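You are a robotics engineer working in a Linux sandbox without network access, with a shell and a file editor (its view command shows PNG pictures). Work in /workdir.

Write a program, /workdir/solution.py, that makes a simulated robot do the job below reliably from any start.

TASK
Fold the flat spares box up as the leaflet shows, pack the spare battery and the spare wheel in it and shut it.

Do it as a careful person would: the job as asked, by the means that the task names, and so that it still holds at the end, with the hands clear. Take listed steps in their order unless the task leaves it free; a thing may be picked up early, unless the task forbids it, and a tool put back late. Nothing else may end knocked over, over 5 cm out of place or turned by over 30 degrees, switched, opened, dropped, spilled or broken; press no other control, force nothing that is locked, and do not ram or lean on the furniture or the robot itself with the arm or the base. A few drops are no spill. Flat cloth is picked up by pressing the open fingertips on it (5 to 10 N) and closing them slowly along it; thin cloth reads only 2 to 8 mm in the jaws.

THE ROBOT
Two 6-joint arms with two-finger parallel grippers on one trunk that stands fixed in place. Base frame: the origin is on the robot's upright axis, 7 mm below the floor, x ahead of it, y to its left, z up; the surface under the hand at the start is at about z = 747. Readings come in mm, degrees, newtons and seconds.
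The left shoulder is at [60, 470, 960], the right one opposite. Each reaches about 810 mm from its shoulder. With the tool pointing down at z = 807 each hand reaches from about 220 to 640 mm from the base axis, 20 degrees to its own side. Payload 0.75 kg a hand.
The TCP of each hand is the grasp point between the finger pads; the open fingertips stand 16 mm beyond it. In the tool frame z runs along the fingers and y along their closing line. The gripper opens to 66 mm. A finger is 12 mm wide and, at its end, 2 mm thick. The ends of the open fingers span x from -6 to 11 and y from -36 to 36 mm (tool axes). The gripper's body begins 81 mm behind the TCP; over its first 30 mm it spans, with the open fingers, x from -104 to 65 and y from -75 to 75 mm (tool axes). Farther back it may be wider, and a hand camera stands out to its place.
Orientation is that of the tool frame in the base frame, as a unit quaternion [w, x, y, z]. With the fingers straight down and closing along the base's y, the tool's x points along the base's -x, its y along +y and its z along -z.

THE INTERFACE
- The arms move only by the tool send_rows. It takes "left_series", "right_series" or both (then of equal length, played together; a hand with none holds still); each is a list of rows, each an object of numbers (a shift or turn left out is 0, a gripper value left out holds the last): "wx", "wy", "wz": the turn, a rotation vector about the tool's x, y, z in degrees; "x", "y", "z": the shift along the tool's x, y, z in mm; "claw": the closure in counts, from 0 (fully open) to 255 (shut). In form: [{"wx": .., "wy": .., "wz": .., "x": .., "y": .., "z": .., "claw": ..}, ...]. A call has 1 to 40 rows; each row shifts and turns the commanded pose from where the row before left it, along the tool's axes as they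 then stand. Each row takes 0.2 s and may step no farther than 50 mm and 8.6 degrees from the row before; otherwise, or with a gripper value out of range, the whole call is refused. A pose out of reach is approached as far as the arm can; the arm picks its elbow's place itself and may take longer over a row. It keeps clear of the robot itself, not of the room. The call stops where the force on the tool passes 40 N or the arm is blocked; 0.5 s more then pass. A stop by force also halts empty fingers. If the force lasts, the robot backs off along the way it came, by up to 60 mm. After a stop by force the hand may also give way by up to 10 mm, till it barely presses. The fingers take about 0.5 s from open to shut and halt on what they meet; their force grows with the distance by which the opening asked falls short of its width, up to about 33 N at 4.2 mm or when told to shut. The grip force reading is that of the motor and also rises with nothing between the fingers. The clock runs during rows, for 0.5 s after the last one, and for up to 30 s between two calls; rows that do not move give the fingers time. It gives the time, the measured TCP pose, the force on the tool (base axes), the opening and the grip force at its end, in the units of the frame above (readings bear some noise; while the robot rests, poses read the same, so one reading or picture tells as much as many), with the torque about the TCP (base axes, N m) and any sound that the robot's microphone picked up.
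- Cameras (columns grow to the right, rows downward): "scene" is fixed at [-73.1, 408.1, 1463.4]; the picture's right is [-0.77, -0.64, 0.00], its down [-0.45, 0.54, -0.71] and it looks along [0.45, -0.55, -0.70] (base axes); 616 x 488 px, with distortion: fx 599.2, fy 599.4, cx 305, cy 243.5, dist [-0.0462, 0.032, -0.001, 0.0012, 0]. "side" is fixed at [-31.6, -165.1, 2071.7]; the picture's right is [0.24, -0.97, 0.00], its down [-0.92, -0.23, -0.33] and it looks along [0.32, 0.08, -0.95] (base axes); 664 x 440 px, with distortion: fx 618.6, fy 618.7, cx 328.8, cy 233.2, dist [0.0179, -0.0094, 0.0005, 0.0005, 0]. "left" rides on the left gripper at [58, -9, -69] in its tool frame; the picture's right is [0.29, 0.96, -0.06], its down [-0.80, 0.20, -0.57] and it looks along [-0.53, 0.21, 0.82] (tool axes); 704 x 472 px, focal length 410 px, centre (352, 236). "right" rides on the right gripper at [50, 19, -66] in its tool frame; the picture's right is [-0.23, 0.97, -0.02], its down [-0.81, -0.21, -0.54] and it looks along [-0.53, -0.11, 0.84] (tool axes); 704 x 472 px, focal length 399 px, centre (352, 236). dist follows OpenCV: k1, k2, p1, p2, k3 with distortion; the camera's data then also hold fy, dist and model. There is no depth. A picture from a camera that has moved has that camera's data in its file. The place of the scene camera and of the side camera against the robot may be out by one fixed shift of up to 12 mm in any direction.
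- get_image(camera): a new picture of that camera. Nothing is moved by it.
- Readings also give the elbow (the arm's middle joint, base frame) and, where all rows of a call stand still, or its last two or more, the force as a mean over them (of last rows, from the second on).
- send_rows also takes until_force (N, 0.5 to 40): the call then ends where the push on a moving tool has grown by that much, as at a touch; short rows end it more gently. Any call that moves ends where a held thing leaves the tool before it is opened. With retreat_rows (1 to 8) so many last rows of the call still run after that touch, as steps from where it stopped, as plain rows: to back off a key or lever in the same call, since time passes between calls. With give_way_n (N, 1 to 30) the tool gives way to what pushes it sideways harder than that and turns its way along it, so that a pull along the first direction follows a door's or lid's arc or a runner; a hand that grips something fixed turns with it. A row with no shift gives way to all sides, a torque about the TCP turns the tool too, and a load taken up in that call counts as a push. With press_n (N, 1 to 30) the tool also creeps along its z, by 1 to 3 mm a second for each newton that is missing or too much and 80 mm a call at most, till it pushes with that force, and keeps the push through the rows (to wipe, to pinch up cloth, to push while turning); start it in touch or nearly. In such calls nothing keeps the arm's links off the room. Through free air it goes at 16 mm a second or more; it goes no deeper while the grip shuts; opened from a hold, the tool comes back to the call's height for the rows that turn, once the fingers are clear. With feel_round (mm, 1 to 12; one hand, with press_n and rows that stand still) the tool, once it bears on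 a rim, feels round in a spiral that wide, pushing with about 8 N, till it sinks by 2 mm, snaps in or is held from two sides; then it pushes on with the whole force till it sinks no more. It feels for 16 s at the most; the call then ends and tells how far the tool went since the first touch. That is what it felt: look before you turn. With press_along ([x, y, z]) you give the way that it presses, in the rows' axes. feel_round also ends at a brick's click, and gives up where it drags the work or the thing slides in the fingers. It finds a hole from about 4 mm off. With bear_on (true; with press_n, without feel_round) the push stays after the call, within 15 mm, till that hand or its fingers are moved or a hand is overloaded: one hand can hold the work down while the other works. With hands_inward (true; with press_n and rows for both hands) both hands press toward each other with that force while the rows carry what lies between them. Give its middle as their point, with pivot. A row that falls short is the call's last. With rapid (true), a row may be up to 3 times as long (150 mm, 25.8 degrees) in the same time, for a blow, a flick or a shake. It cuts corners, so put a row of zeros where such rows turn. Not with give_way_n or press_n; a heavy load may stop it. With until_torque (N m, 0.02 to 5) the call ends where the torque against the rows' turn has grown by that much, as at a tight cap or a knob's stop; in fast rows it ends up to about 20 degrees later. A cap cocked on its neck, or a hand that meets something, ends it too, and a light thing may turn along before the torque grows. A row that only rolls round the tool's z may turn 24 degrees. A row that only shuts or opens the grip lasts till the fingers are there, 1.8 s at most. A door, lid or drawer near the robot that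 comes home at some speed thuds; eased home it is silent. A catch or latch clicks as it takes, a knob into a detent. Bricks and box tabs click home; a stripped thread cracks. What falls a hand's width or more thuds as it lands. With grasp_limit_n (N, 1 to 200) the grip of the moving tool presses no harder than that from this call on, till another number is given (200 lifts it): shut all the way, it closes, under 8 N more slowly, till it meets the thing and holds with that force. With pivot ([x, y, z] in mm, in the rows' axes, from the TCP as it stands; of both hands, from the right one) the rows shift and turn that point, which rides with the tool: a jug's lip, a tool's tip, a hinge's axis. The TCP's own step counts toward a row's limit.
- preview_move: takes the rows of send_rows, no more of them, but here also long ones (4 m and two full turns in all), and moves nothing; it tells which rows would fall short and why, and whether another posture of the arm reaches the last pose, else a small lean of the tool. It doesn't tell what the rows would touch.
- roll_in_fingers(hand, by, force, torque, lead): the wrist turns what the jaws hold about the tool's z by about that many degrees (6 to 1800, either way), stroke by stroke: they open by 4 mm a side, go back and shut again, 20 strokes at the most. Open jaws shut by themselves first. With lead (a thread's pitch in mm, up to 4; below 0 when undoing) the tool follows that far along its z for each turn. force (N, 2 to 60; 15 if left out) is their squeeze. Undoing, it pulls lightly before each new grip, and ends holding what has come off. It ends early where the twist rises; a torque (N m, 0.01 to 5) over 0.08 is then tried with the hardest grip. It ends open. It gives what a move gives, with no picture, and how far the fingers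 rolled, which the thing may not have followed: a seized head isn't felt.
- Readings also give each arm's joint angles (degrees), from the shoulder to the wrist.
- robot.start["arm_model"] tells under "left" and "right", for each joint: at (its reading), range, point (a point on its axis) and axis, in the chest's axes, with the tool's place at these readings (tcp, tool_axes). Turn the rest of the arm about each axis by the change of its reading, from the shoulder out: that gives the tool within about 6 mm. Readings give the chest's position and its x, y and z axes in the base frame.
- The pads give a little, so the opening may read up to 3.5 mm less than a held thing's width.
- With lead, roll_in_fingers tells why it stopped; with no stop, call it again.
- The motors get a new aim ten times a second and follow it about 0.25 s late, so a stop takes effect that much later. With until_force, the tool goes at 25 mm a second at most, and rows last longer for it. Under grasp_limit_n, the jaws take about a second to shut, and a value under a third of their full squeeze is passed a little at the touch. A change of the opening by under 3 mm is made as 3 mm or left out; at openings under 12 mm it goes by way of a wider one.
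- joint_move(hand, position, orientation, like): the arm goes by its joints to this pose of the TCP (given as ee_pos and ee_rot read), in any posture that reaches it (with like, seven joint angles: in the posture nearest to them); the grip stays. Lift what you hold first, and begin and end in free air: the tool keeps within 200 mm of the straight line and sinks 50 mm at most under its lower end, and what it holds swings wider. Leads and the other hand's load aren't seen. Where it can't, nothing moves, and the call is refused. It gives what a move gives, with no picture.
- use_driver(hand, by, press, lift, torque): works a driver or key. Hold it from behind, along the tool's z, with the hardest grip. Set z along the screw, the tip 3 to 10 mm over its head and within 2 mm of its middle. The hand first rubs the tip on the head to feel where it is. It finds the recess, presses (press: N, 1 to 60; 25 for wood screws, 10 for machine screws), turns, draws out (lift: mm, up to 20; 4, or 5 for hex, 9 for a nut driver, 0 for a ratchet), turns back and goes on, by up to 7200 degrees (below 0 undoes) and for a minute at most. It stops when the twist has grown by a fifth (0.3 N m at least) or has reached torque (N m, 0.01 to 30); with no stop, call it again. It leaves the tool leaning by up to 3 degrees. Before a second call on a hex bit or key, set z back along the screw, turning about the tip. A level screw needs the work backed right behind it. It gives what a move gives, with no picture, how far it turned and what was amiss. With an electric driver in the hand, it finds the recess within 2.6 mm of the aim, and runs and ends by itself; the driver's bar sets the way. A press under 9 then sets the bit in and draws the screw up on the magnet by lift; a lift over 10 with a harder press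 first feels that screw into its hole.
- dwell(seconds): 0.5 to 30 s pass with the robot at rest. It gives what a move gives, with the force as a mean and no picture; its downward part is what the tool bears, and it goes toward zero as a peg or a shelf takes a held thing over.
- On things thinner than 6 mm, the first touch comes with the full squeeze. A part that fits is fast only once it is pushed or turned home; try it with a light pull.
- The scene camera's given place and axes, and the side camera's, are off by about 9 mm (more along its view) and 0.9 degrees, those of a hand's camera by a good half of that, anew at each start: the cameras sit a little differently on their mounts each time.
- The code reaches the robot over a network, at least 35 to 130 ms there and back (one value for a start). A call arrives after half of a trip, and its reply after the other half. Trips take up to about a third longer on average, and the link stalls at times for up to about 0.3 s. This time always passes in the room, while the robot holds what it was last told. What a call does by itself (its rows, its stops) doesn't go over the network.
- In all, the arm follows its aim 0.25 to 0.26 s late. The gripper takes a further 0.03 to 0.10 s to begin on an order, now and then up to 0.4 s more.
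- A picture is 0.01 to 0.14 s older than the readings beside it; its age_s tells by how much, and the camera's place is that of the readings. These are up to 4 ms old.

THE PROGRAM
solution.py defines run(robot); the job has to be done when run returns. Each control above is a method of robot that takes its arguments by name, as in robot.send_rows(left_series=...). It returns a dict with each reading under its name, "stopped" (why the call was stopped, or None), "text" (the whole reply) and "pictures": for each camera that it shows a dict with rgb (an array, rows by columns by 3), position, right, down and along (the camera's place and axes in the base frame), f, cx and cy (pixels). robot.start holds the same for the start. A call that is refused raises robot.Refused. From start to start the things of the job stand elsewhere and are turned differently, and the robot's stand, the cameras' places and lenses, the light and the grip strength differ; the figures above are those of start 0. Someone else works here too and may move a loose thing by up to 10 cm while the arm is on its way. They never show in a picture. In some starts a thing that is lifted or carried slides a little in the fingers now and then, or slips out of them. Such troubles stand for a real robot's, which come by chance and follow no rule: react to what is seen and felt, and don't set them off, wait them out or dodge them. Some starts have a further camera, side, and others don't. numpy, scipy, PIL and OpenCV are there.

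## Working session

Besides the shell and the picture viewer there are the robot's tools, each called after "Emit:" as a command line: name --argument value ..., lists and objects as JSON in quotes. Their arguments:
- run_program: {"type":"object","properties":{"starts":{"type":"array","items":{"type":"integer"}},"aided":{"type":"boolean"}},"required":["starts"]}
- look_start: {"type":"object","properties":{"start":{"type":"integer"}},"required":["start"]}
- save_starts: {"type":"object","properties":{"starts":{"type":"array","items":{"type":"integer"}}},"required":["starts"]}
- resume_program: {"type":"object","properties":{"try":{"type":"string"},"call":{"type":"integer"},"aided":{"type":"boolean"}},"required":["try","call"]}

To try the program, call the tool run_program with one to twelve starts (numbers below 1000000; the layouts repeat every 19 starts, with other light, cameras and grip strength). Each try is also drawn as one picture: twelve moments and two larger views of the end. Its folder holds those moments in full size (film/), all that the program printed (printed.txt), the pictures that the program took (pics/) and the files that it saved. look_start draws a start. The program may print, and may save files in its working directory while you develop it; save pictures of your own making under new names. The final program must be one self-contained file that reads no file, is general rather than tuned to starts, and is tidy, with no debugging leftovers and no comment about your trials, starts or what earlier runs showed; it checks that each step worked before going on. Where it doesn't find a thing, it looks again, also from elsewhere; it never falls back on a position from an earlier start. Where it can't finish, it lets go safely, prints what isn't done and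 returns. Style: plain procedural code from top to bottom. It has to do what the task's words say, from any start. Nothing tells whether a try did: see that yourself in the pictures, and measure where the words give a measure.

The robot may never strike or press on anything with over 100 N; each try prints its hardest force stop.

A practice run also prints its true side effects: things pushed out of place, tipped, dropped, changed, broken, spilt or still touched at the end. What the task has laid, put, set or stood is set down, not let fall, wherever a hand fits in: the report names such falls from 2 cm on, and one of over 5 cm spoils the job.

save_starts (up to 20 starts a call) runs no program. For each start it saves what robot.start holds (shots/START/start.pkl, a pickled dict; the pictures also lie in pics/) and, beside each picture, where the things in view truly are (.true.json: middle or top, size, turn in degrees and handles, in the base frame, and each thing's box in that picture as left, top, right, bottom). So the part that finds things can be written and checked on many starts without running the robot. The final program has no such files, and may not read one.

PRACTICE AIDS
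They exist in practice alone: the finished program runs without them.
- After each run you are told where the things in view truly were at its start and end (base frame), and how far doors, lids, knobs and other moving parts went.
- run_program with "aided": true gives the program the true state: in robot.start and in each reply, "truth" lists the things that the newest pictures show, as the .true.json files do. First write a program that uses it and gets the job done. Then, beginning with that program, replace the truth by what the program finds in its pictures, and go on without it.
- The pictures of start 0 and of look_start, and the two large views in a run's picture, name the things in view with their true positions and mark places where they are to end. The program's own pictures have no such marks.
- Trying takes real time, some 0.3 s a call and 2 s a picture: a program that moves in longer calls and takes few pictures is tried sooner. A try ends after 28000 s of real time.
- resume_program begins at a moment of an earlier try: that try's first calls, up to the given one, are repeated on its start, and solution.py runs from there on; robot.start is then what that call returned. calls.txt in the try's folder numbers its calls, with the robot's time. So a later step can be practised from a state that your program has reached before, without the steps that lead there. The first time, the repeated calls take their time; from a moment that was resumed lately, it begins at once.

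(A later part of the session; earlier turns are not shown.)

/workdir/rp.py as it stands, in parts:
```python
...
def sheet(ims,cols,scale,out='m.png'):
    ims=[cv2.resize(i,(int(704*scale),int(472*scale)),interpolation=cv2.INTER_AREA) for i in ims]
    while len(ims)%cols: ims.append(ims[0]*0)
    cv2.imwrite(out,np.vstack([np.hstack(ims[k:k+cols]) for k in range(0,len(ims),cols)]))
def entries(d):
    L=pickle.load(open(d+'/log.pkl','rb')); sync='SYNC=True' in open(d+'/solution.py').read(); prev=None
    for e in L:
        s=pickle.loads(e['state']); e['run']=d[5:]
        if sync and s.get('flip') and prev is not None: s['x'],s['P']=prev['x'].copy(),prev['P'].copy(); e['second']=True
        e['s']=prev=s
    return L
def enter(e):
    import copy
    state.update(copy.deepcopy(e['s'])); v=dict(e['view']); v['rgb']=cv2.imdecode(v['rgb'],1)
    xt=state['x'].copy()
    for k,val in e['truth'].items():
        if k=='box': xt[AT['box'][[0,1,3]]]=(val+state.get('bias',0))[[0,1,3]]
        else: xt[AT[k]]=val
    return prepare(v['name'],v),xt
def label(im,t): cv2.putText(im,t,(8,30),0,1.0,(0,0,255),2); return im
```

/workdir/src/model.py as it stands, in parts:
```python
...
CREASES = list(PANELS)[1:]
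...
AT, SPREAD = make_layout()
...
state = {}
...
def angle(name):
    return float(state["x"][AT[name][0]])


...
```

```bash
cd /workdir && sed -n 1,380p src/work.py
```

```text
# ---------------------------------------------------------------- looking

# Ways of holding a hand's camera to the box: lean toward the shoulder, lean away from the robot, turn, distance.
VIEWS = [(10, 10, 0, 300), (0, 0, 80, 300), (25, 0, -80, 300), (35, 10, 0, 240), (20, -25, 150, 280)]


def view_from(hand, target, lean, pitch, yaw, distance):
    """Take a picture of a point with a hand's camera, from as near as the arm can get."""
    s, mount = MIRROR[hand], state[hand]["mount"]
    R = rx(s * lean) @ ry(pitch) @ rz(s * yaw) @ DOWN
    best = pose(R, target - R @ (mount[:3, 3] + unit(mount[:3, 2] - 0.15 * mount[:3, 1]) * distance))
    choices = [best] + line(best, pose(R, rest_pose(hand)[:3, 3]), 10)
    travel(hand, next((T for T in choices if reachable(hand, T, 5)), rest_pose(hand)), OPEN)
    learn(hand)
    return take(hand)


def look(hand, y):
    """Measure the box and its creases anew, looking at the place y on its middle line."""
    loosen("box", [8, 8, 0, 2])
    for way in VIEWS[:2][::1 if hand == "left" else -1]:
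        if fit_box(view_from(hand, apply(box_pose(), (0, y, 20)), *way)):
            return
    loosen("box", [35, 35, 0, 8])
    raise RuntimeError("the box is not seen where it should be")


def find_items():
    missing = set(ITEMS)
    for x, y in ((400, 210), (350, 40), (350, 360), (560, 280)):
        view = view_from("left", vec(x, y, table_z()), 0, 15, 0, 400)
        missing = {item for item in missing if not spot(view, item)}
        if not missing:
            return
    travel("left", rest_pose("left"))
    for view in map(take, state["fixed"]):
        missing = {item for item in missing if not spot(view, item)}
    check(not missing, "the %s cannot be seen" % " and the ".join(missing))


# ---------------------------------------------------------------- handling

def crease_frame(name, along=0.0):
    """On a crease: x toward the parent panel, z out of that panel's inner face."""
    parent, point, out, _ = PANELS[name]
    side = np.cross(EZ, -out)
    return panels_now()[parent] @ pose(np.c_[-out, side, EZ], point + np.abs(side) * along)


def facing(C, way):
    """Which way round a tool that closes across a crease has its camera toward the given side."""
    return -np.sign(C[:3, 1] @ way)


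def jaws(C, point, tilt, flip, gap=0.0, finger=0, lean=0.0):
    """Fingers closing across a crease, with the inner (-1) or outer (1) fingertip or their middle (0) at a point."""
    R = ry(tilt) @ rx(lean * flip) @ rz(90 * flip) @ DOWN
    return C @ tool_at(np.asarray(point, float), R, TIP + EY * finger * flip * gap / 2)


def fingertips(hand, point, lean, yaw=-90, by_corner=True):
    """The shut fingertips at a point, with the tool leaning toward its own end of the box."""
    s = MIRROR[hand]
    R = rz(box_place()[2]) @ rx(s * lean) @ rz(s * yaw) @ DOWN
    return tool_at(point, R, TIP - 5 * EX * np.sign(R[2, 0]) * by_corner)


def arrive(hand, T, gap, hover=60, close=8):
    travel(hand, shifted(T, EZ * hover), gap)
    move(hand, shifted(T, EZ * close), step=15)
    settle(hand, 0.7)
    move(hand, T, step=4)


def stay(hand, rows, gap=None, push=(0, 0, 0), **options):
    follow(hand, [state[hand]["want"]] * rows, gap, push, **options)


def shift_hand(hand, shift, step=15.0, **options):
    move(hand, shifted(state[hand]["want"], shift), step=step, **options)


def swing(hand, C, degrees, step=7.0):
    """Turn a hand about a crease, in the sense that folds it, as far as the wrist allows; gives how far that was."""
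    start = state[hand]["want"]
    while degrees > 90 and not reachable(hand, about(C[:3, 3], C[:3, 1] * degrees) @ start):
        degrees -= 2
    turns = np.linspace(0, degrees, int(abs(degrees) / step) + 2)[1:]
    follow(hand, [about(C[:3, 3], C[:3, 1] * a) @ start for a in turns])
    return degrees


def check_grip(hand, least, most, what):
    check(least < gap_now(hand) < most, "the %s hand has no hold of the %s" % (hand, what))


def let_go(hand, gap=32, back=50):
    state[hand]["grip"] = None
    stay(hand, 2, gap, grasp_limit_n=200)
    shift_hand(hand, -back * state[hand]["want"][:3, 2])


def withdraw(hand):
    ease(hand)
    shift_hand(hand, EZ * max(0, table_z() + 110 - apply(state[hand]["want"], TIP)[2]))
    travel(hand, rest_pose(hand))


def hold_down(hand, y, force, lean=20, yaw=-90):
    arrive(hand, fingertips(hand, apply(box_pose(), (0, y, CARD)), lean, yaw), 0, 90)
    stay(hand, 2, push=-EZ * force)


def grip_wall(hand, wall, along, camera, lean=0.0):
    C = crease_frame(wall, along)
    thickness = 9.7 if wall == "front" else CARD
    arrive(hand, jaws(C, ((thickness - CARD) / 2, 0, 18), 0, facing(C, camera), lean=lean), 46, 70, 38)
    stay(hand, 4, 0)
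    check_grip(hand, thickness / 3, thickness + 4, wall + " wall")
    state[hand]["grip"] = inv(box_pose()) @ state[hand]["want"]


def put_box(hand, place, pitch=0.0, force=3.0):
    """Move the gripped box over the table, tipped up by pitch on its front edge."""
    start = box_pose()
    state["x"][AT["box"][[0, 1, 3]]] = place
    fix("pitch", pitch)
    goal = box_pose()
    count = len(line(start, goal, 10)) + int(np.linalg.norm(turn_vector((inv(start) @ goal)[:3, :3])) / 3)
    path = [between(start, goal, (k + 1) / count, FRONT_EDGE) @ state[hand]["grip"] for k in range(count)]
    follow(hand, path, push=-EZ * force)


def hold_front_wall():
    if state["left"]["grip"] is None:
        withdraw("right")
        look("left", 40)
        grip_wall("left", "front", 0, -EX)


def box_is_at(place, slack):
    return np.all(np.abs(box_place() - place) < slack)


def pressing_path(hand, point, start, goal):
    """Poses of a fingertip that presses on one point of the sliding blank, as far as the hand can follow it."""
    path = []
    for t in np.linspace(0, 1, 30):
        place = apply(between(start, goal, t, np.zeros(3)), point)
        x, y, _ = place - SHOULDER[hand]
        lean = np.interp(np.hypot(x, y), [500, 720], [10, 45])
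        T = tool_at(place, rz(np.degrees(np.arctan2(y, x))) @ ry(-lean) @ DOWN, TIP + 5 * EX)
        if not reachable(hand, T) or place[0] < NEAREST:
            break
        path.append(T)
    return path


def slide_blank(place):
    """Press on the flat blank at each end that has far to go, and slide it toward a place."""
    start, goal = box_pose(), pose(rz(place[2]), (*place[:2], table_z()))
    paths, ways = {}, {}
    for hand, rows in (("right", (-230, -170, -110)), ("left", (175, 120))):
        points = [(x, y, CARD) for y in rows for x in (30, 0, 70, -35, -70)]
        point = max(points, key=lambda p: len(pressing_path(hand, p, start, goal)))
        path = pressing_path(hand, point, start, goal)
        if len(path) > 8:
            paths[hand], ways[hand] = path, apply(goal, point) - apply(start, point)
    check(paths, "neither hand reaches the blank")
    farthest = max(map(np.linalg.norm, ways.values()))
    hands = [hand for hand in paths if np.linalg.norm(ways[hand]) > 0.4 * farthest]
    count = min(len(paths[hand]) for hand in hands)
    for hand in HANDS:
        withdraw(hand)
    for hand in hands:
        arrive(hand, paths[hand][0], 0, 80, 10)
        stay(hand, 1, push=-EZ * 9)
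    change = (place - box_place()) * (count - 1) / 29
    state["x"][AT["box"][[0, 1, 3]]] += 0.85 * change
    loosen("box", vec(0.1, 0.1, 0, 0.03) * farthest)
    play({hand: plan_for(hand, paths[hand][:count], push=3 * unit(ways[hand]) - EZ * 9) for hand in hands})
    for hand in hands:
        shift_hand(hand, EZ * 60)
    withdraw("left")


def drag_box(wall, place):
    grip_wall("right", wall, -30, -EY)
    put_box("right", place)
    let_go("right", 46)


def item_pose(place, height):
    return tool_at(vec(*place[:2], table_z() + height + 4), rz(place[2]) @ DOWN)


def ground_under(place):
    return CARD * np.all(np.abs(apply(inv(box_pose()), (*place[:2], table_z()))[:2]) < 92)


def carry(item, goal, clearance):
    """Take an item across its width with the left hand, carry it low and set it down."""
    for distance in (260, 190):
        x, y, yaw = state["items"][item]
        view = view_from("left", vec(x, y, table_z() + ITEM_HEIGHT), 0, 0, -yaw, distance)
        check(spot(view, item), "the %s is no longer where it was" % item)
    place = state["items"][item]
    arrive("left", item_pose(place, ground_under(place)), OPEN, 55, 22)
    stay("left", 6, 0, grasp_limit_n=18)
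    check_grip("left", 12, 60, item)
    move("left", item_pose(place, clearance), item_pose(goal, clearance), item_pose(goal, 12), step=20, carrying=True)
    move("left", item_pose(goal, ground_under(goal) - miss("left")[2] / 2), step=4, carrying=True)
    check_grip("left", 12, 60, item)
    let_go("left", min(OPEN, gap_now("left") + 18), 70)


# ---------------------------------------------------------------- folding
# Folded card springs back by two fifths, so each crease is bent well past its angle and held there for a while.

def pinch_ear(side):
    """With one fingertip on the flat side wall, catch the end of its back ear with the other and bend it up a little."""
    ear, out = side + " back ear", PANELS[side + " side"][2]
    C = crease_frame(ear, -5 * out[0])

    def at(tilt, gap):
        return jaws(C, (6.5, 0, 1.5), tilt, facing(C, out), gap, -1)

    arrive("right", at(-2.6, OPEN), OPEN)
    stay("right", 1, push=-EZ * 10)
    expect(ear, 23, 10)
    follow("right", [at(-2.6, 64)] + [at(-2.6, 62)] * 4, 50, -EZ * 10, grasp_limit_n=6)
    check_grip("right", 53, OPEN, ear)
    follow("right", [at(tilt, 60.5) for tilt in np.linspace(0, 52, 20)], 50, -EZ * 10)
    follow("right", [shifted(at(52, OPEN), EZ * height) for height in (3, 7, 12, 20)], OPEN, grasp_limit_n=200)
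    move("right", shifted(at(0, OPEN), EZ * 75), step=12)


def lift_by_ear(side):
    """Take the raised ear across its width and tilt the side wall off the table by it."""
    wall = side + " side"
    C = crease_frame(wall, -93 - 28 * cos(angle(side + " back ear")))

    def at(tilt, height=0.0):
        return jaws(C @ pose(ry(tilt)), (-24.6, 0, 3.5 + height), 0, facing(C, -EY))

    start = max(0.0, angle(wall))
    arrive("right", at(start), 60)
    stay("right", 6, 0, grasp_limit_n=22)
    check_grip("right", 36, 47, side + " back ear")
    expect(wall, 26, 10)
    loosen(side + " back ear", 4)
    follow("right", [at(tilt) for tilt in np.linspace(start, 56, 20)], 0, -EZ * 3)
    wait(2)
    follow("right", [at(tilt) for tilt in (50, 44, 38, 33)])
    follow("right", [at(33, height) for height in (2, 5, 8)], 56, grasp_limit_n=200)
    move("right", at(33, 40), at(0, 70), step=12)


def fold_up(name, width, along, top, seconds, camera=-EY, lean=0.0):
    """Get the right hand's outer finger under a panel's free edge and fold the panel over between the fingers."""
    on_table = angle("pitch") < 1
    C = crease_frame(name, along) @ pose(p=EZ * (0 if on_table else -8))
    start = angle(name)
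    depth = min(21 if start < 40 else 14, apply(C, ry(start) @ (-width * EX))[2] - table_z() - 2.5)

    def span(slant):
        return (depth * cos(slant) + CARD) / sin(slant) - 0.1 * depth

    def at(fold, tilt, gap):
        point = ry(fold) @ vec(-width, 0, -1.5) + ry(tilt) @ vec(0.1 * depth, 0, -depth)
        return jaws(C, point, tilt, facing(C, camera), gap, 1, lean)

    slant = max(33, start)
    tilt, gap = start - slant, span(slant)
    if on_table:
        arrive("right", shifted(at(start, tilt, gap + 14), -7 * C[:3, 0]), gap + 14)
    else:
        arrive("right", shifted(at(start, tilt, 2 * gap - OPEN), -3 * C[:3, 0]), OPEN, 70, 25)
        gaps = np.linspace(OPEN, gap + 4, 4)[1:]
        follow("right", [at(start, tilt, 2 * gap - g) for g in gaps], gaps)
    expect(name, 0.58 * top, 22)
    follow("right", [at(start, tilt, gap)] * 3, 0, grasp_limit_n=9)
    for parts, squeeze in zip(np.linspace(0, 1, 17)[1:].reshape(4, 4), (12, 16, 20, 28)):
        tilts = tilt + (top - 84 - tilt) * np.minimum(1.3 * parts, 1)
        slants = np.interp(parts, [0, 0.3, 1], [slant, slant + 6, 84])
        path = [at(s + t, t, span(s)) for s, t in zip(slants, tilts)]
        follow("right", path, 0, -EZ * 3 * on_table, grasp_limit_n=squeeze)
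    wait(seconds)
    swing("right", C, -0.41 * top, 10)
    let_go("right")


def press_over(name, width, along):
    """Press a standing panel far down over its parent with the right hand's fingertips, farther with each try."""
    C = crease_frame(name, along)
    top = min(160, 151 + 4 * earlier_tries(name))

    def at(fold):
        return fingertips("right", apply(C, ry(fold) @ vec(10 - width, 0, -2)), 15, by_corner=False)

    start = angle(name) - 25
    arrive("right", at(start), 0)
    expect(name, 0.59 * top, 6)
    follow("right", [at(fold) for fold in np.linspace(start, 130, 9)])
    for fold in (138, (138 + top) / 2, top, top, top):
        insist("right", at(fold))
        if fold == top:
            wait(3)
    ease("right")
    follow("right", [at(fold) for fold in np.linspace(top, 65, 9)])
    shift_hand("right", EZ * 50)


def turn_ear_in(hand, ear):
    C = crease_frame(ear)
    up, out = C[:3, 1] * np.sign(C[2, 1]), C[:3, :3] @ ry(angle(ear)) @ -EX
    arrive(hand, tool_at(C[:3, 3] + 37 * out + 9 * up, np.c_[out, np.cross(out, up), -up]), 36, 50, 20)
    stay(hand, 4, 0)
    start = angle(ear)
    loosen(ear, 10)
    check_grip(hand, 1, 6, ear)
    expect(ear, 85, 30)
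    top = start + swing(hand, C, 156 - start, 8)
    wait(8)
    swing(hand, C, -0.42 * top, 9)
    let_go(hand)


def tip_onto_front():
    """Tip the box onto its front panel, held flat, so that the panel afterward stands off the table."""
    C = crease_frame("front")
    withdraw("left")
    grip_wall("right", "near side", -65, -EY, 10)
    hold_down("left", 115, 12, 30, 90)
    expect("front", 12, 5)
    swing("right", C, -29, 2)
    wait(8)
    swing("right", C, 12, 3)
    shift_hand("left", EZ * 90)
    swing("right", C, 17, 3)
    let_go("right", 40)
    withdraw("right")


def roll_front():
    """Raise the front wall with one finger of the left hand, roll its inner part over and squeeze the two together."""
    C = crease_frame("front")
    flip = facing(C, -EX)

    def at(point, tilt, gap):
        return jaws(C, point, tilt, flip, gap, -1)

    def rolled(front, roll):
        return ry(front - 90) @ (vec(np.interp(roll, [30, 70], [0, -9]), 0, 48) + ry(roll) @ vec(-3, 0, 42))

    front, roll = angle("front"), angle("rim") + angle("inner")
    for name in ("front", "rim", "inner"):
        expect(name, 90, 30)
    if front + roll < 40:
        slope, roll = front + roll / 2, 0
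        arrive("left", at((-125, 0, 5), -40, 0), 0)
        move("left", at(ry(slope) @ vec(-96, 0, -14), -40, 0), step=8)
        folds = np.linspace(slope, 90, 15)[1:]
        gaps = np.interp(folds, [35, 80], [0, 58])
        follow("left", [at(ry(f) @ vec(-90, 0, np.interp(f, [slope, 50], [-14, -3])), np.interp(f, [slope, 90], [-40, -25]), g)
                        for f, g in zip(folds, gaps)], gaps)
    else:
        roll = min(roll, 96)
        arrive("left", at(rolled(front, roll - 25), -25, 58), 58, 40)
        follow("left", [at(rolled(f, r), -25, 58) for f, r in np.linspace((front, roll - 25), (90, roll), 10)])
    follow("left", [at(rolled(90, r), -25, 58) for r in np.arange(roll, 97, 4)])
    for roll, tilt, out in ((110, -25, 8), (125, -25, 6), (140, -18, 4), (155, -10, 3)):
        point = vec(6.7 - out, 0, 48) + ry(roll) @ vec(-1.5, 0, 35)
        gap = (point[0] + 1.5 + out) / cos(tilt)
        move("left", at(point, tilt, gap), gap=gap, step=5, push=-EZ * 8 * sin(roll))
    move("left", jaws(C, (11, 0, 14), 0, flip), jaws(C, (11, 0, 4), 0, flip), gap=27, step=4, push=-EZ * 4)
    insist("left", state["left"]["want"], push=-EZ * 4)
    follow("left", [jaws(C, (3.3, 0, 4), 0, flip)] * 5, 0)
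```

```bash
cd /workdir && sed -n 381,720p src/work.py
```

```text
    for _ in range(4):
        if gap_now("left") > 11:
            wait(4)
    stay("left", 6, 0, grasp_limit_n=6)
    stay("left", 6, push=-EZ * 20)
    ease("left")
    stay("left", 2)
    let_go("left", 32 if gap_now("left") < 11 else OPEN, 70)


def press_rim(along):
    """Press on the rolled front wall until both tabs have clicked into the floor."""
    point = apply(crease_frame("front", along), (8, 0, 51.5))
    arrive("left", fingertips("left", point, -2, by_corner=False), 0, 30)
    for force in (8, 14, 20):
        stay("left", 6, push=-EZ * force)
    wait(4)
    shift_hand("left", EZ * 50)


def behind_lid(opening, bent):
    """The right fingertips behind the lid, which has turned by opening in all and by at least bent at its own crease."""
    lid = max(bent, opening - 90)
    reach = np.interp(opening, [60, 90], [168, 60])
    point = ry(opening - lid) @ (-48.2 * EX + ry(lid) @ vec(-reach, 0, -1.5))
    return fingertips("right", apply(crease_frame("back"), point), 48, by_corner=opening < 138)


def push_lid(start, end, bent):
    follow("right", [behind_lid(a, bent) for a in np.linspace(start, end, int(abs(end - start) / 3) + 2)])


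def get_behind_lid():
    """Hold the box by its front and put the right fingertips behind the lid; gives the opening that they stand at."""
    hold_front_wall()
    put_box("left", SHUTTING_PLACE)
    opening, bent = angle("back") + angle("lid"), max(0.0, angle("lid"))
    under, touching = behind_lid(max(15, opening - 12), bent), behind_lid(max(35, opening), bent)
    if opening < 27:
        put_box("left", SHUTTING_PLACE, 18)
    travel("right", shifted(under, (0, -60, 60)), 0)
    move("right", shifted(under, (0, -60, 0)), under, touching, step=10)
    put_box("left", SHUTTING_PLACE, force=8)
    return max(35, opening)


def tuck_flap():
    """Hold the lid nearly shut with one finger, bend its flap in with the other, and press the lid home."""
    def at(ajar, reach, tilt):
        C = crease_frame("front")
        return jaws(C, vec(193.2, 0, 48.2) + ry(ajar) @ vec(-reach, 0, 1.5), -tilt, facing(C, -EX), 40, -1)

    travel("left", shifted(at(18, 166, 28), EZ * 75), 40)
    settle("left")
    move("left", at(18, 166, 28), step=8)
    stop = fingertips("right", apply(crease_frame("back"), (-1.5, 0, 40)), 35)
    move("right", shifted(state["right"]["want"], (0, -75, 10)), shifted(stop, -EY * 12), step=12)
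    settle("right")
    move("right", stop, step=4)
    y = box_place()[1]
    for stage in ((18, 158, 28), (18, 152, 28), (18, 147, 28), (17, 147, 28), (13, 147, 30), (9, 147, 32), (8, 147, 32),
                  (8, 150, 22), (8, 152, 10), (8, 152, 0)):
        state["x"][AT["box"][1]] = y + miss("right")[1]
        insist("left", at(*stage))
        check(miss("left")[2] - state["left"]["lead"][2] < 8, "the flap has caught on the front wall")
    follow("left", [at(ajar, 152, 0) for ajar in np.linspace(7, 0.5, 7)], push=-EZ * 8)
    wait(4)
    ease("left")
    shift_hand("left", EZ * 80)
    shift_hand("right", (0, -40, 60))


# ---------------------------------------------------------------- the steps
# Each step looks first. It gives True if its work is done, and otherwise does the next piece of it.
# Places (x, y, turn) are where the hands have room for that work, clear of the robot's own stand.

NEAREST = 262
SIDE_PLACES = {"far": vec(312, -150, 0), "near": vec(393, -125, -7)}
FOLDING_PLACE = vec(345, 10, 0)
BACK_EAR_PLACES = {"far": FOLDING_PLACE, "near": vec(382, 10, -11)}
SHUTTING_PLACE = vec(355, 95, 0)
PARKING = [vec(430, 295, 0), vec(520, 295, 0), vec(345, 338, 0), vec(570, 230, 0)]
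PACKED_AT = {"battery": (22, 24, 0), "wheel": (-30, -32, 0)}


def find_box():
    """Find the flat blank, and from its outline learn the errors of the cameras and of the arms' joints."""
    for hand in HANDS:
        travel(hand, rest_pose(hand), OPEN)
        settle(hand)
        fit_fingers(take(hand))
    views = [take(name) for name in state["fixed"]]
    check(find_blank(views), "the flat box cannot be seen")
    for hand, y in (("right", -20), ("left", 90)):
        fits = 0
        for way in VIEWS:
            view = view_from(hand, apply(box_pose(), (0, y, 0)), *way)
            fit_fingers(view)
            fits += fit_flat(view, *((45, 7.5) if fits < 2 else (15, 3))) > 0
        travel(hand, rest_pose(hand))
        check(fits >= 3, "the %s camera does not see the flat box well" % hand)
    return True


def clear_the_way():
    find_items()
    for item, other in (ITEMS, ITEMS[::-1]):
        x, y, _ = state["items"][item]
        if x < 545 and y < (320 if abs(x - FOLDING_PLACE[0]) < 65 else 275):
            carry(item, next(p for p in PARKING if np.linalg.norm((p - state["items"][other])[:2]) > 80), 28)
            return False
    withdraw("left")
    return True


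def raise_side(side):
    wall, place = side + " side", SIDE_PLACES[side]
    look("right", -60)
    if angle(wall) > 68:
        return True
    if side == "far" and angle(wall) < 15 and not box_is_at(place, (14, 55, 5)):
        slide_blank(place)
    elif side == "near" and not box_is_at(place, (12, 20, 5)):
        drag_box("far side", place)
    elif angle(wall) > 15:
        fold_up(wall, 48, 40 * (side == "near"), 134, 8)
    elif angle(side + " back ear") > 14:
        lift_by_ear(side)
    else:
        pinch_ear(side)
    return False


def square_side(side):
    wall = side + " side"
    look("right", -60)
    if not box_is_at(FOLDING_PLACE, (12, 14, 4)):
        drag_box("far side", FOLDING_PLACE)
    elif angle(wall) > 85:
        return True
    else:
        hold_down("left", 55, 14)
        for ear in (" front ear", " back ear"):
            expect(side + ear, -20, 12)
        press_over(wall, 48, -50)
        withdraw("left")
    return False


def fold_front_ear(side):
    ear = side + " front ear"
    withdraw("right")
    look("left", 70)
    if angle(ear) > 75:
        return True
    hold_down("right", -60, 10)
    turn_ear_in("left", ear)
    return False


def lock_front():
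    withdraw("right")
    look("left", 70)
    closed = angle("front") > 80 and angle("rim") + angle("inner") > 150
    if closed and state["clicks"] >= 2:
        return True
    if closed:
        hold_down("right", -50, 14)
        press_rim(0)
    elif angle("front") + (angle("rim") + angle("inner")) / 2 < 8:
        tip_onto_front()
    else:
        state["clicks"] = 0
        hold_down("right", -50, 18)
        roll_front()
    return False


def fold_back_ear(side):
    ear = side + " back ear"
    hold_front_wall()
    put_box("left", BACK_EAR_PLACES[side], force=5)
    look("right", -90)
    if angle(ear) > 83:
        return True
    turn_ear_in("right", ear)
    return False


def fold_lid_edge(name):
    """Tip the box up by its front, so that a finger fits under the lid, and fold a wing or the flap."""
    x, along, top, camera, lean, enough = {"far wing": (320, -10, 132, -EY, 18, 62), "near wing": (360, -10, 132, -EY, 15, 62),
                                           "flap": (360, 0, 120, -EX, 0, 60)}[name]
    hold_front_wall()
    if angle("pitch") < 1 or abs(box_place()[0] - x) > 15:
        travel("right", rest_pose("right"))
        put_box("left", (x, 0, 0), 25)
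        expect("pitch", 23, 1.5)
        expect("back", -3, 1.5)
        expect("lid", -3, 2)
    look("right", -230)
    if angle(name) > enough:
        return True
    fold_up(name, 39.5, along, top, 6, camera, lean)
    for part in ("pitch", "back", "lid"):
        loosen(part, 1.5)
    return False


def square_wing(side):
    wing = side + " wing"
    if state["left"]["grip"] is not None:
        put_box("left", SHUTTING_PLACE)
        let_go("left", 40)
        withdraw("left")
        for name in ("back", "lid"):
            fix(name, 0)
    look("right", -210)
    if angle(wing) > 87:
        return True
    hold_down("left", -160, 14, 22)
    press_over(wing, 39.6, 15)
    withdraw("left")
    return False


def raise_back():
    withdraw("right")
    if state["left"]["grip"] is None:
        look("left", -20)
        if angle("back") > 27:
            return True
    opening = get_behind_lid()
    expect("back", 42, 15)
    expect("lid", 0, 4)
    push_lid(opening, 106, 0)
    wait(6)
    push_lid(106, 28, 0)
    shift_hand("right", (0, -60, 0))
    let_go("left")
    return False


def pack(item):
    withdraw("right")
    look("left", 0)
    find_items()
    goal = vec(*apply(box_pose(), PACKED_AT[item])[:2], box_place()[2])
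    if np.linalg.norm((state["items"][item] - goal)[:2]) < 20:
        return True
    carry(item, goal, 60)
    return False


def shut_lid():
    withdraw("right")
    look("left", 0)
    if angle("back") + angle("lid") > 176:
        return True
    bent = max(0.0, angle("lid"))
    opening = get_behind_lid()
    for name in ("back", "lid"):
        expect(name, 90, 25)
    expect("flap", 88, 10)
    push_lid(opening, 115, bent)
    C = crease_frame("front")
    flip = facing(C, -EX)
    state["left"]["grip"] = None
    follow("left", [jaws(C, (-1.5, 0, 18), 0, flip, gap, 1) for gap in (14, 20, 26)], (14, 20, 26))
    follow("left", [jaws(C, (-2, 0, min(z, 36)), tilt, flip, 26, 1) for z, tilt in np.linspace((18, 0), (50, -48), 12)])
    push_lid(115, 155, bent)
    check(miss("right")[2] < 13, "a wing has caught on a side wall")
    shift_hand("left", (0, 50, 5), 10)
    shift_hand("left", (0, 0, 120), 20)
    tuck_flap()
    return False


STEPS = [("find the box", find_box), ("clear a place for folding", clear_the_way),
         ("raise the far side", raise_side, "far"), ("raise the near side", raise_side, "near"),
         ("keep the place clear", clear_the_way),
         ("square the near side", square_side, "near"), ("square the far side", square_side, "far"),
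         ("fold the near front ear", fold_front_ear, "near"), ("fold the far front ear", fold_front_ear, "far"),
         ("roll and lock the front wall", lock_front),
         ("fold the far back ear", fold_back_ear, "far"), ("fold the near back ear", fold_back_ear, "near"),
         ("fold the far wing", fold_lid_edge, "far wing"), ("fold the near wing", fold_lid_edge, "near wing"),
         ("fold the flap", fold_lid_edge, "flap"),
         ("square the near wing", square_wing, "near"), ("square the far wing", square_wing, "far"),
         ("raise the back wall", raise_back),
         ("pack the battery", pack, "battery"), ("pack the wheel", pack, "wheel"), ("shut the lid", shut_lid)]


def back_off():
    """Set the box down, open both hands and draw them clear."""
    for hand in HANDS[::-1]:
        for _ in range(3):
            try:
                ease(hand)
                if hand == "left" and state[hand]["grip"] is not None:
                    put_box(hand, box_place())
                if state[hand]["want"][2, 3] < table_z() + 250:
                    let_go(hand, min(OPEN, gap_now(hand) + 24) if gap_now(hand) > 1 else 0)
                withdraw(hand)
                break
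            except (RuntimeError, state["robot"].Refused):
                state[hand]["grip"] = None
    fix("pitch", 0)
    loosen("box", [12, 12, 0, 4])


def see_through(title, step, *arguments):
    faults = 0
    for _ in range(14):
        try:
            if step(*arguments):
                return True
        except (RuntimeError, state["robot"].Refused) as fault:
            print("Trying to %s: %s." % (title, fault))
            back_off()
            faults += 1
            if faults > 5:
                break
    return False


def run(robot):
    begin(robot)
    for number, step in enumerate(STEPS):
        if not see_through(*step):
            back_off()
            print("Not done: " + ", ".join(title for title, *_ in STEPS[number:]) + ".")
            return
    withdraw("left")
    print("The box is folded, packed and shut.")
```

```bash
cd /workdir && cat src/kin.py src/motion.py lib.py so.sh; ls runs | tail -70 | tr '\n' ' '
```

```text
import re

import numpy as np
import cv2
from scipy.spatial.transform import Rotation

HANDS = ("left", "right")
MIRROR = {"left": -1.0, "right": 1.0}
SHOULDER = {"left": np.array([60.0, 470.0, 960.0]), "right": np.array([60.0, -470.0, 960.0])}
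UPPER_ARM = np.array([59.55, 0.0, 300.0])
FOREARM = 300.0
WRIST_TO_TCP = 199.8
JOINT_LOW = np.array([-175.0, -30.0, 27.0, -175.0, -105.0, -175.0])
JOINT_HIGH = np.array([175.0, 70.0, 178.0, 175.0, 126.0, 175.0])
EX, EY, EZ = np.eye(3)
DOWN = np.diag([-1.0, 1.0, -1.0])


def vec(*values):
    return np.array(values, float)


def sin(degrees):
    return np.sin(np.radians(degrees))


def cos(degrees):
    return np.cos(np.radians(degrees))


def unit(v):
    return v / np.linalg.norm(v)


def turn(rotvec):
    """Rotation matrix of a rotation vector in degrees."""
    return cv2.Rodrigues(np.radians(np.asarray(rotvec, float)))[0]


def turn_vector(R):
    return Rotation.from_matrix(R).as_rotvec(degrees=True)


def rx(a):
    return turn(EX * a)


def ry(a):
    return turn(EY * a)


def rz(a):
    return turn(EZ * a)


def pose(R=np.eye(3), p=(0.0, 0.0, 0.0)):
    T = np.eye(4)
    T[:3, :3] = R
    T[:3, 3] = p
    return T


def inv(T):
    return pose(T[:3, :3].T, -T[:3, :3].T @ T[:3, 3])


def apply(T, points):
    return np.asarray(points, float) @ T[:3, :3].T + T[:3, 3]


def about(point, rotvec):
    """The motion that turns about an axis through a point."""
    R = turn(rotvec)
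    return pose(R, point - R @ point)


def arm_chain(hand, q):
    """Tool pose, joint axes and points on them for six joint angles."""
    s = MIRROR[hand]
    R1 = rz(s * q[0])
    elbow = SHOULDER[hand] + R1 @ ry(q[1]) @ UPPER_ARM
    R3 = R1 @ ry(q[1] + q[2])
    wrist = elbow + FOREARM * R3[:, 2]
    R5 = R3 @ rz(s * q[3]) @ ry(q[4])
    R6 = R5 @ rz(s * q[5])
    axes = np.array([s * EZ, R1[:, 1], R1[:, 1], s * R3[:, 2], R5[:, 1], s * R5[:, 2]])
    points = np.array([SHOULDER[hand], SHOULDER[hand], elbow, wrist, wrist, wrist])
    return pose(R6, wrist + WRIST_TO_TCP * R6[:, 2]), axes, points


def joints_for(hand, T):
    """Elbow-up joint angles for a tool pose, or None if it is too far."""
    s = MIRROR[hand]
    w = T[:3, 3] - WRIST_TO_TCP * T[:3, 2] - SHOULDER[hand]
    reach, upper = np.linalg.norm(w), np.linalg.norm(UPPER_ARM)
    if reach >= upper + FOREARM:
        return None
    azimuth = np.degrees(np.arctan2(w[1], w[0]))
    slope = np.degrees(np.arctan2(np.hypot(w[0], w[1]), w[2]))
    a = np.degrees(np.arccos((upper ** 2 + reach ** 2 - FOREARM ** 2) / (2 * upper * reach)))
    b = np.degrees(np.arccos((FOREARM ** 2 + reach ** 2 - upper ** 2) / (2 * FOREARM * reach)))
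    shoulder = slope - a - np.degrees(np.arctan2(UPPER_ARM[0], UPPER_ARM[2]))
    W = (rz(azimuth) @ ry(slope + b)).T @ T[:3, :3]
    roll, bend, spin = np.degrees([np.arctan2(W[1, 2], W[0, 2]), np.arccos(np.clip(W[2, 2], -1, 1)),
                                   np.arctan2(W[2, 1], -W[2, 0])])
    return vec(s * azimuth, shoulder, slope + b - shoulder, s * roll, bend, s * spin)


def read_pose(reply, hand):
    w, x, y, z = reply[hand + "_ee_rot"]
    return pose(Rotation.from_quat([x, y, z, w]).as_matrix(), reply[hand + "_ee_pos"])


# ---------------------------------------------------------------- moving
# The joints stick and sag, so each aim is set beyond the wanted angle by the joint's dead band.

GIVE = vec(0.35, 0.22, 0.25, 0.5, 0.45, 0.5)


def check(condition, fault):
    if not condition:
        raise RuntimeError(fault)


def earlier_tries(work):
    state["tries"].append(work)
    return state["tries"].count(work) - 1


def command(control, **arguments):
    """Call one of the robot's controls and count the clicks that it heard."""
    reply = getattr(state["robot"], control)(**arguments)
    state["clicks"] += "".join(re.findall(r"heard: .*", reply["text"])).count("click")
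    return reply


def wait(seconds):
    state["reply"] = command("dwell", seconds=seconds)


def reachable(hand, T, margin=2.0):
    q = joints_for(hand, T)
    if q is None:
        return False
    q = q - state["x"][AT[hand + " joints"]]
    return bool(np.all(q > JOINT_LOW + margin) and np.all(q < JOINT_HIGH - margin))


def gravity_load(hand, q):
    T, axes, points = arm_chain(hand, q)
    masses = ((1, 0.3 * points[1] + 0.7 * points[2]), (2, 0.45 * points[2] + 0.55 * points[3]),
              (5, apply(T, (-8, 0, -110))))
    return sum(0.00785 * (np.cross(p - points, -EZ) * axes).sum(1) * (np.arange(6) <= link) for link, p in masses)


def between(T0, T1, t, point=TIP):
    """The pose a part t of the way, with a point of the tool going straight."""
    R = T0[:3, :3] @ turn(turn_vector(T0[:3, :3].T @ T1[:3, :3]) * t)
    return pose(R, apply(T0, point) * (1 - t) + apply(T1, point) * t - R @ point)


def line(T0, T1, step):
    swing = np.linalg.norm(turn_vector(T0[:3, :3].T @ T1[:3, :3]))
    length = np.linalg.norm(apply(T1, TIP) - apply(T0, TIP))
    count = int(max(1, np.ceil(length / step), np.ceil(swing / min(6.0, step * 0.7))))
    return [between(T0, T1, (k + 1) / count) for k in range(count)]


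def aim_for(hand, q, push):
    arm = state[hand]
    T, axes, points = arm_chain(hand, q)
    load = gravity_load(hand, q)
    give = GIVE * (np.cross(apply(T, TIP) - points, push) * axes).sum(1) / 1000
    band = vec(0.14, 0.42, 0.28, 0.08, 0.16, 0.16) + vec(0, 0.09, 0.04, 0, 0, 0) * np.abs(load)
    band[:3] += arm["trim"][:3]
    return arm_chain(hand, q - state["x"][AT[hand + " joints"]] - (0.15 + arm["trim"][3]) * load + band * arm["way"] + give)[0]


def plan_for(hand, path, gap=None, push=(0, 0, 0), from_reading=False):
    """The aims and gaps that take a hand through true poses. gap and push (N) are one value or one for each pose."""
    arm = state[hand]
    gaps = np.broadcast_to(arm["gap"] if gap is None else gap, len(path))
    at = joints_for(hand, tool_now(hand) if from_reading else arm["want"])
    plan = []
    for T, g, force in zip(path, gaps, np.broadcast_to(push, (len(path), 3))):
        q = joints_for(hand, T)
        check(q is not None and at is not None, "the %s hand cannot reach its work" % hand)
        moves = np.abs(q - at) > 0.04
        arm["way"] = np.where(moves, np.sign(q - at), arm["way"])
        at = np.where(moves, q, at)
        plan.append((shifted(aim_for(hand, q, force), arm["lead"]), float(g)))
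    arm["want"], arm["gap"] = path[-1], plan[-1][1]
    return plan


def in_short_steps(start, plan):
    steps = []
    for aim, gap in plan:
        step = inv(start) @ aim
        count = int(max(np.linalg.norm(step[:3, 3]) / 48, np.linalg.norm(turn_vector(step[:3, :3])) / 8.4)) + 1
        steps += [(between(start, aim, (k + 1) / count, np.zeros(3)), gap) for k in range(count)]
        start = aim
    return steps


def row_to(hand, aim, gap):
    step = inv(state[hand]["aim"]) @ aim
    state[hand]["aim"] = aim
    values = [*step[:3, 3], *turn_vector(step[:3, :3]), np.clip(255 * (1 - gap / OPEN), 0, 255)]
    return dict(zip(("x", "y", "z", "wx", "wy", "wz", "claw"), map(float, values)))


def take_aim_as_read(hand):
    """After a stop the command holds the hand where it is, but for the friction that shoulder and elbow still bear."""
    arm, reply = state[hand], state["reply"]
    T, axes, points = arm_chain(hand, read_joints(hand))
    torques = ((np.cross(T[:3, 3] - points, reply[hand + "_force"]) / 1000 + reply[hand + "_torque"]) * axes).sum(1)
    arm["way"] = -np.clip(torques / 1.8, -1, 1) * (0, 1, 1, 0, 0, 0)
    arm["aim"] = aim_for(hand, read_joints(hand) + state["x"][AT[hand + " joints"]], np.zeros(3))
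    arm["doubt"] += np.diag([5.0] * 3 + [1.0] * 3 + [0.0] * 4) ** 2


def play(plans, carrying=False, **options):
    """Move one or both hands. Card that leaves the fingers is no fault unless a thing is being carried."""
    while any(plans.values()):
        plans = {hand: in_short_steps(state[hand]["aim"], plan) for hand, plan in plans.items() if plan}
        count = min(40, max(map(len, plans.values())))
        rows = {hand + "_series": [row_to(hand, *plan[min(k, len(plan) - 1)]) for k in range(count)]
                for hand, plan in plans.items()}
        reply = state["reply"] = command("send_rows", **rows, **options)
        let_slip = re.search(r"stopped in row (\d+).*held thing left", reply["text"])
        if let_slip and not carrying:
            for hand in HANDS:
                plans[hand] = plans.get(hand, [])[int(let_slip[1]) - 1:] or [(state[hand]["aim"], state[hand]["gap"])]
                take_aim_as_read(hand)
            continue
        astray = [hand for hand in HANDS if reply["stopped"] or hand + " hand out of reach" in reply["text"]]
        for hand in astray:
            take_aim_as_read(hand)
            state[hand].update(want=tool_now(hand), lead=np.zeros(3))
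        if astray:
            raise RuntimeError(reply["stopped"] or "the %s hand fell short" % astray[0])
        plans = {hand: plan[count:] for hand, plan in plans.items()}


def follow(hand, path, gap=None, push=(0, 0, 0), from_reading=False, **options):
    play({hand: plan_for(hand, path, gap, push, from_reading)}, **options)


def path_through(hand, poses, step):
    path = [state[hand]["want"]]
    for T in poses:
        path += line(path[-1], T, step)
    return path[1:]


def move(hand, *poses, step=30.0, gap=None, **options):
    follow(hand, path_through(hand, poses, step), gap, **options)


def travel(hand, goal, gap=None):
    """Go straight to a pose through free air, turning the way that the joints allow."""
    start = state[hand]["want"]
    q0, q1 = joints_for(hand, start), joints_for(hand, goal)
    check(q0 is not None and q1 is not None, "the %s hand cannot reach its work" % hand)
    stops = [tool_at(apply(between(start, goal, t), TIP), arm_chain(hand, q0 + (q1 - q0) * t)[0][:3, :3]) for t in (0.33, 0.67)]
    move(hand, *stops, goal, gap=gap)


def miss(hand):
    return apply(tool_now(hand), TIP) - apply(state[hand]["want"], TIP)


def learn(hand):
    """From where the hand came to rest in free air, correct what is known of its command, dead bands and sag."""
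    arm, T = state[hand], tool_now(hand)
    q = joints_for(hand, arm["want"])
    _, axes, points = arm_chain(hand, q)
    J = np.vstack([np.radians(np.cross(axes, T[:3, 3] - points)).T, axes.T])
    error = np.r_[T[:3, 3] - arm["want"][:3, 3], turn_vector(T[:3, :3] @ arm["want"][:3, :3].T)]
    H = np.c_[np.eye(6), -(J * arm["way"])[:, :3], J @ gravity_load(hand, q)]
    P = arm["doubt"] + np.diag([0.5] * 3 + [0.05] * 3 + [0.005, 0.02, 0.01, 0.002]) ** 2
    gain = P @ H.T @ np.linalg.inv(H @ P @ H.T + np.diag([0.7] * 3 + [0.2] * 3) ** 2)
    change = gain @ error
    arm["doubt"] = P - gain @ H @ P
    arm["aim"] = pose(turn(change[3:6]) @ arm["aim"][:3, :3], arm["aim"][:3, 3] + change[:3])
    arm["trim"] = np.clip(arm["trim"] + change[6:], [-0.1, -0.4, -0.3, -0.06], [0.15, 0.4, 0.3, 0.06])


def settle(hand, tolerance=1.0):
    """In free air, bring the hand closer to where it is wanted."""
    for _ in range(4):
        learn(hand)
        if np.abs(miss(hand)).max() < tolerance:
            break
        follow(hand, [state[hand]["want"]] * 2, from_reading=True)


def insist(hand, T, **options):
    """Against a load, aim beyond a pose by as much as the hand now falls short."""
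    state[hand]["lead"] = np.clip(state[hand]["lead"] - 0.8 * miss(hand), -14, 14)
    move(hand, T, T, step=4, **options)


def ease(hand):
    state[hand]["lead"] = np.zeros(3)


def tool_at(point, R, tool_point=TIP):
    return pose(R, point - R @ tool_point)


def shifted(T, shift):
    return pose(p=shift) @ T


def rest_pose(hand):
    return pose(DOWN, (340, -MIRROR[hand] * 420, 1040))


def begin(robot):
    start = robot.start
    state.update(robot=robot, reply=start, x=np.zeros(len(SPREAD)), P=np.diag(SPREAD ** 2), clicks=0, tries=[], items={},
                 fixed=[name for name in ("scene", "side") if name in start["pictures"]])
    state["x"][AT["box"][2]] = 742.0
    for hand in HANDS:
        T = read_pose(start, hand)
        state[hand] = dict(aim=pose(DOWN, T[:3, 3] + 6.5 * EZ), want=T, way=np.zeros(6), trim=np.zeros(4), lead=np.zeros(3), gap=OPEN, grip=None,
                           doubt=np.diag([2.0] * 3 + [0.2] * 3 + [0.03, 0.15, 0.08, 0.02]) ** 2,
                           mount=inv(T) @ given_camera(start["pictures"][hand]))
import pickle,numpy as np,cv2,sys,glob,json
exec(''.join(open(f'/workdir/src/{p}.py').read() for p in ['kin','model','motion','vision','work']))
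np.set_printoptions(suppress=True,linewidth=200,precision=1)
#!/bin/bash
# so.sh runprefix : compact out.txt
for d in runs/$1*; do echo "#### $d"; sed -E 's/ +/ /g; s/\[ /[/; s/^== ([0-9]+) .* (#[0-9]+) t.*/@\1/; s/\.[0-9]?([] ])/\1/g; s/ look//; s/; the commanded.*//; s/\(the readings.*//' $d/out.txt | cut -c1-${2:-130} | tr '\n' ' ' | sed 's/@/\n@/g' | cut -c1-${3:-600}; echo; done
002_start0 003_start10 003_start4 004_start10 004_start21 004_start4 005_start10 006_start10 007_start10 008_start10 009_start10 010_start10 011_start10 012_start10 013_start10 014_start10 015_start10 016_start10 017_start10 018_start10 019_start10 020_start10 021_start10 022_start10 023_start10 024_start10 025_start10 026_start10 027_start10 028_start10 029_start10 030_start10 031_start10 032_start10 033_start10 034_start10 035_start10 036_start10 037_start10 038_start10 039_start10 040_start10 041_start10 042_start10 043_start10 044_start10 045_start10 046_start10 047_start10 048_start10 049_start10 050_start10 051_start10 052_start10 053_start10 054_start10 055_start10 056_start10 057_start10 059_start0 059_start10 060_start10 061_start10 062_start10 063_start13 063_start17 063_start2 063_start8 064_start13 
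```

```bash
cd /workdir && cat > t.py <<'E'
exec(open('rp.py').read())
L=entries('runs/063_start2'); print(len(L))
ims=[]
for i,e in enumerate(L):
    v,xt=enter(e)
    loose=[c for c in CREASES if state['P'][AT[c][0], AT[c][0]] > 4]
    if not e.get('second'): print(i,e['n'],v['name'],*['%s %.0f>%.0f'%(c,angle(c),xt[AT[c][0]]) for c in loose])
    if i in (6,7,14,15,22,23): ims.append(label(v['rgb'][:,:,::-1].copy(),str(i)))
sheet(ims,2,1.0)
E
python3 t.py
```

```text
140
0 67 right
2 87 right
4 109 right
6 121 right far back ear 23>1
8 137 right far back ear 23>24
10 154 right far side 26>28 far back ear 24>21
12 173 right far side 78>82
14 177 right
16 189 right
18 203 right near back ear 23>17
20 217 right near side 26>28 near back ear 17>17
22 234 right near side 78>81
24 242 right
26 257 right
28 286 right near side 90>90 near front ear -15>-23 near back ear -15>-22
30 290 right
32 316 right far side 90>92 far front ear -15>-31 far back ear -15>-31
34 322 left
36 345 left near front ear 85>84
38 351 left
40 370 left far front ear 85>90
42 376 left
44 402 left front 12>13
46 432 left front 90>90 rim 90>79 inner 90>100
48 450 left
50 456 left
52 468 right
54 485 right far back ear 85>90
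56 490 right
58 504 right near back ear 85>89
60 510 right lid -3>-1
62 529 right far wing 80>80
64 535 right lid -3>-2 far wing 80>80
66 556 right near wing 80>85 far wing 80>80
68 560 right far wing 80>80
70 581 right lid -2>-2 flap 70>73 far wing 80>80
72 600 left back 42>39 lid 0>-0 far wing 80>80
74 606 left lid -0>-0 far wing 80>80
76 631 left lid -0>-0 far wing 80>80
78 659 left lid -0>-0 far wing 80>80
80 667 left lid -0>-0 far wing 80>80
82 687 left lid -0>-0 far wing 80>80
84 695 left lid -0>-0 far wing 80>80
86 701 left lid -0>-0 far wing 80>80
88 739 left back 90>45 lid 90>20 flap 88>73 far wing 80>81
90 745 left back 45>45
92 783 left back 90>45 lid 90>20 flap 88>73
94 789 left back 45>45
96 830 left back 90>45 lid 90>20 flap 88>73
98 836 left back 45>45
100 876 left back 90>45 lid 90>20 flap 88>73
102 882 left back 45>45
104 922 left back 90>45 lid 90>20 flap 88>73
106 928 left back 45>45
108 970 left back 90>45 lid 90>20 flap 88>73
110 976 left back 45>45
112 1016 left back 90>45 lid 90>21 flap 88>73
114 1022 left back 45>45
116 1064 left back 90>45 lid 90>21 flap 88>73
118 1070 left back 45>45
120 1108 left back 90>45 lid 90>21 flap 88>73
122 1114 left back 45>45
124 1154 left back 90>45 lid 90>21 flap 88>73
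126 1160 left back 45>45
128 1200 left back 90>45 lid 90>21 flap 88>73
130 1206 left back 45>45
132 1246 left back 90>45 lid 90>21 flap 88>73
134 1252 left back 45>45
136 1296 left back 90>45 lid 90>21 flap 88>73
138 1302 left back 45>45
```

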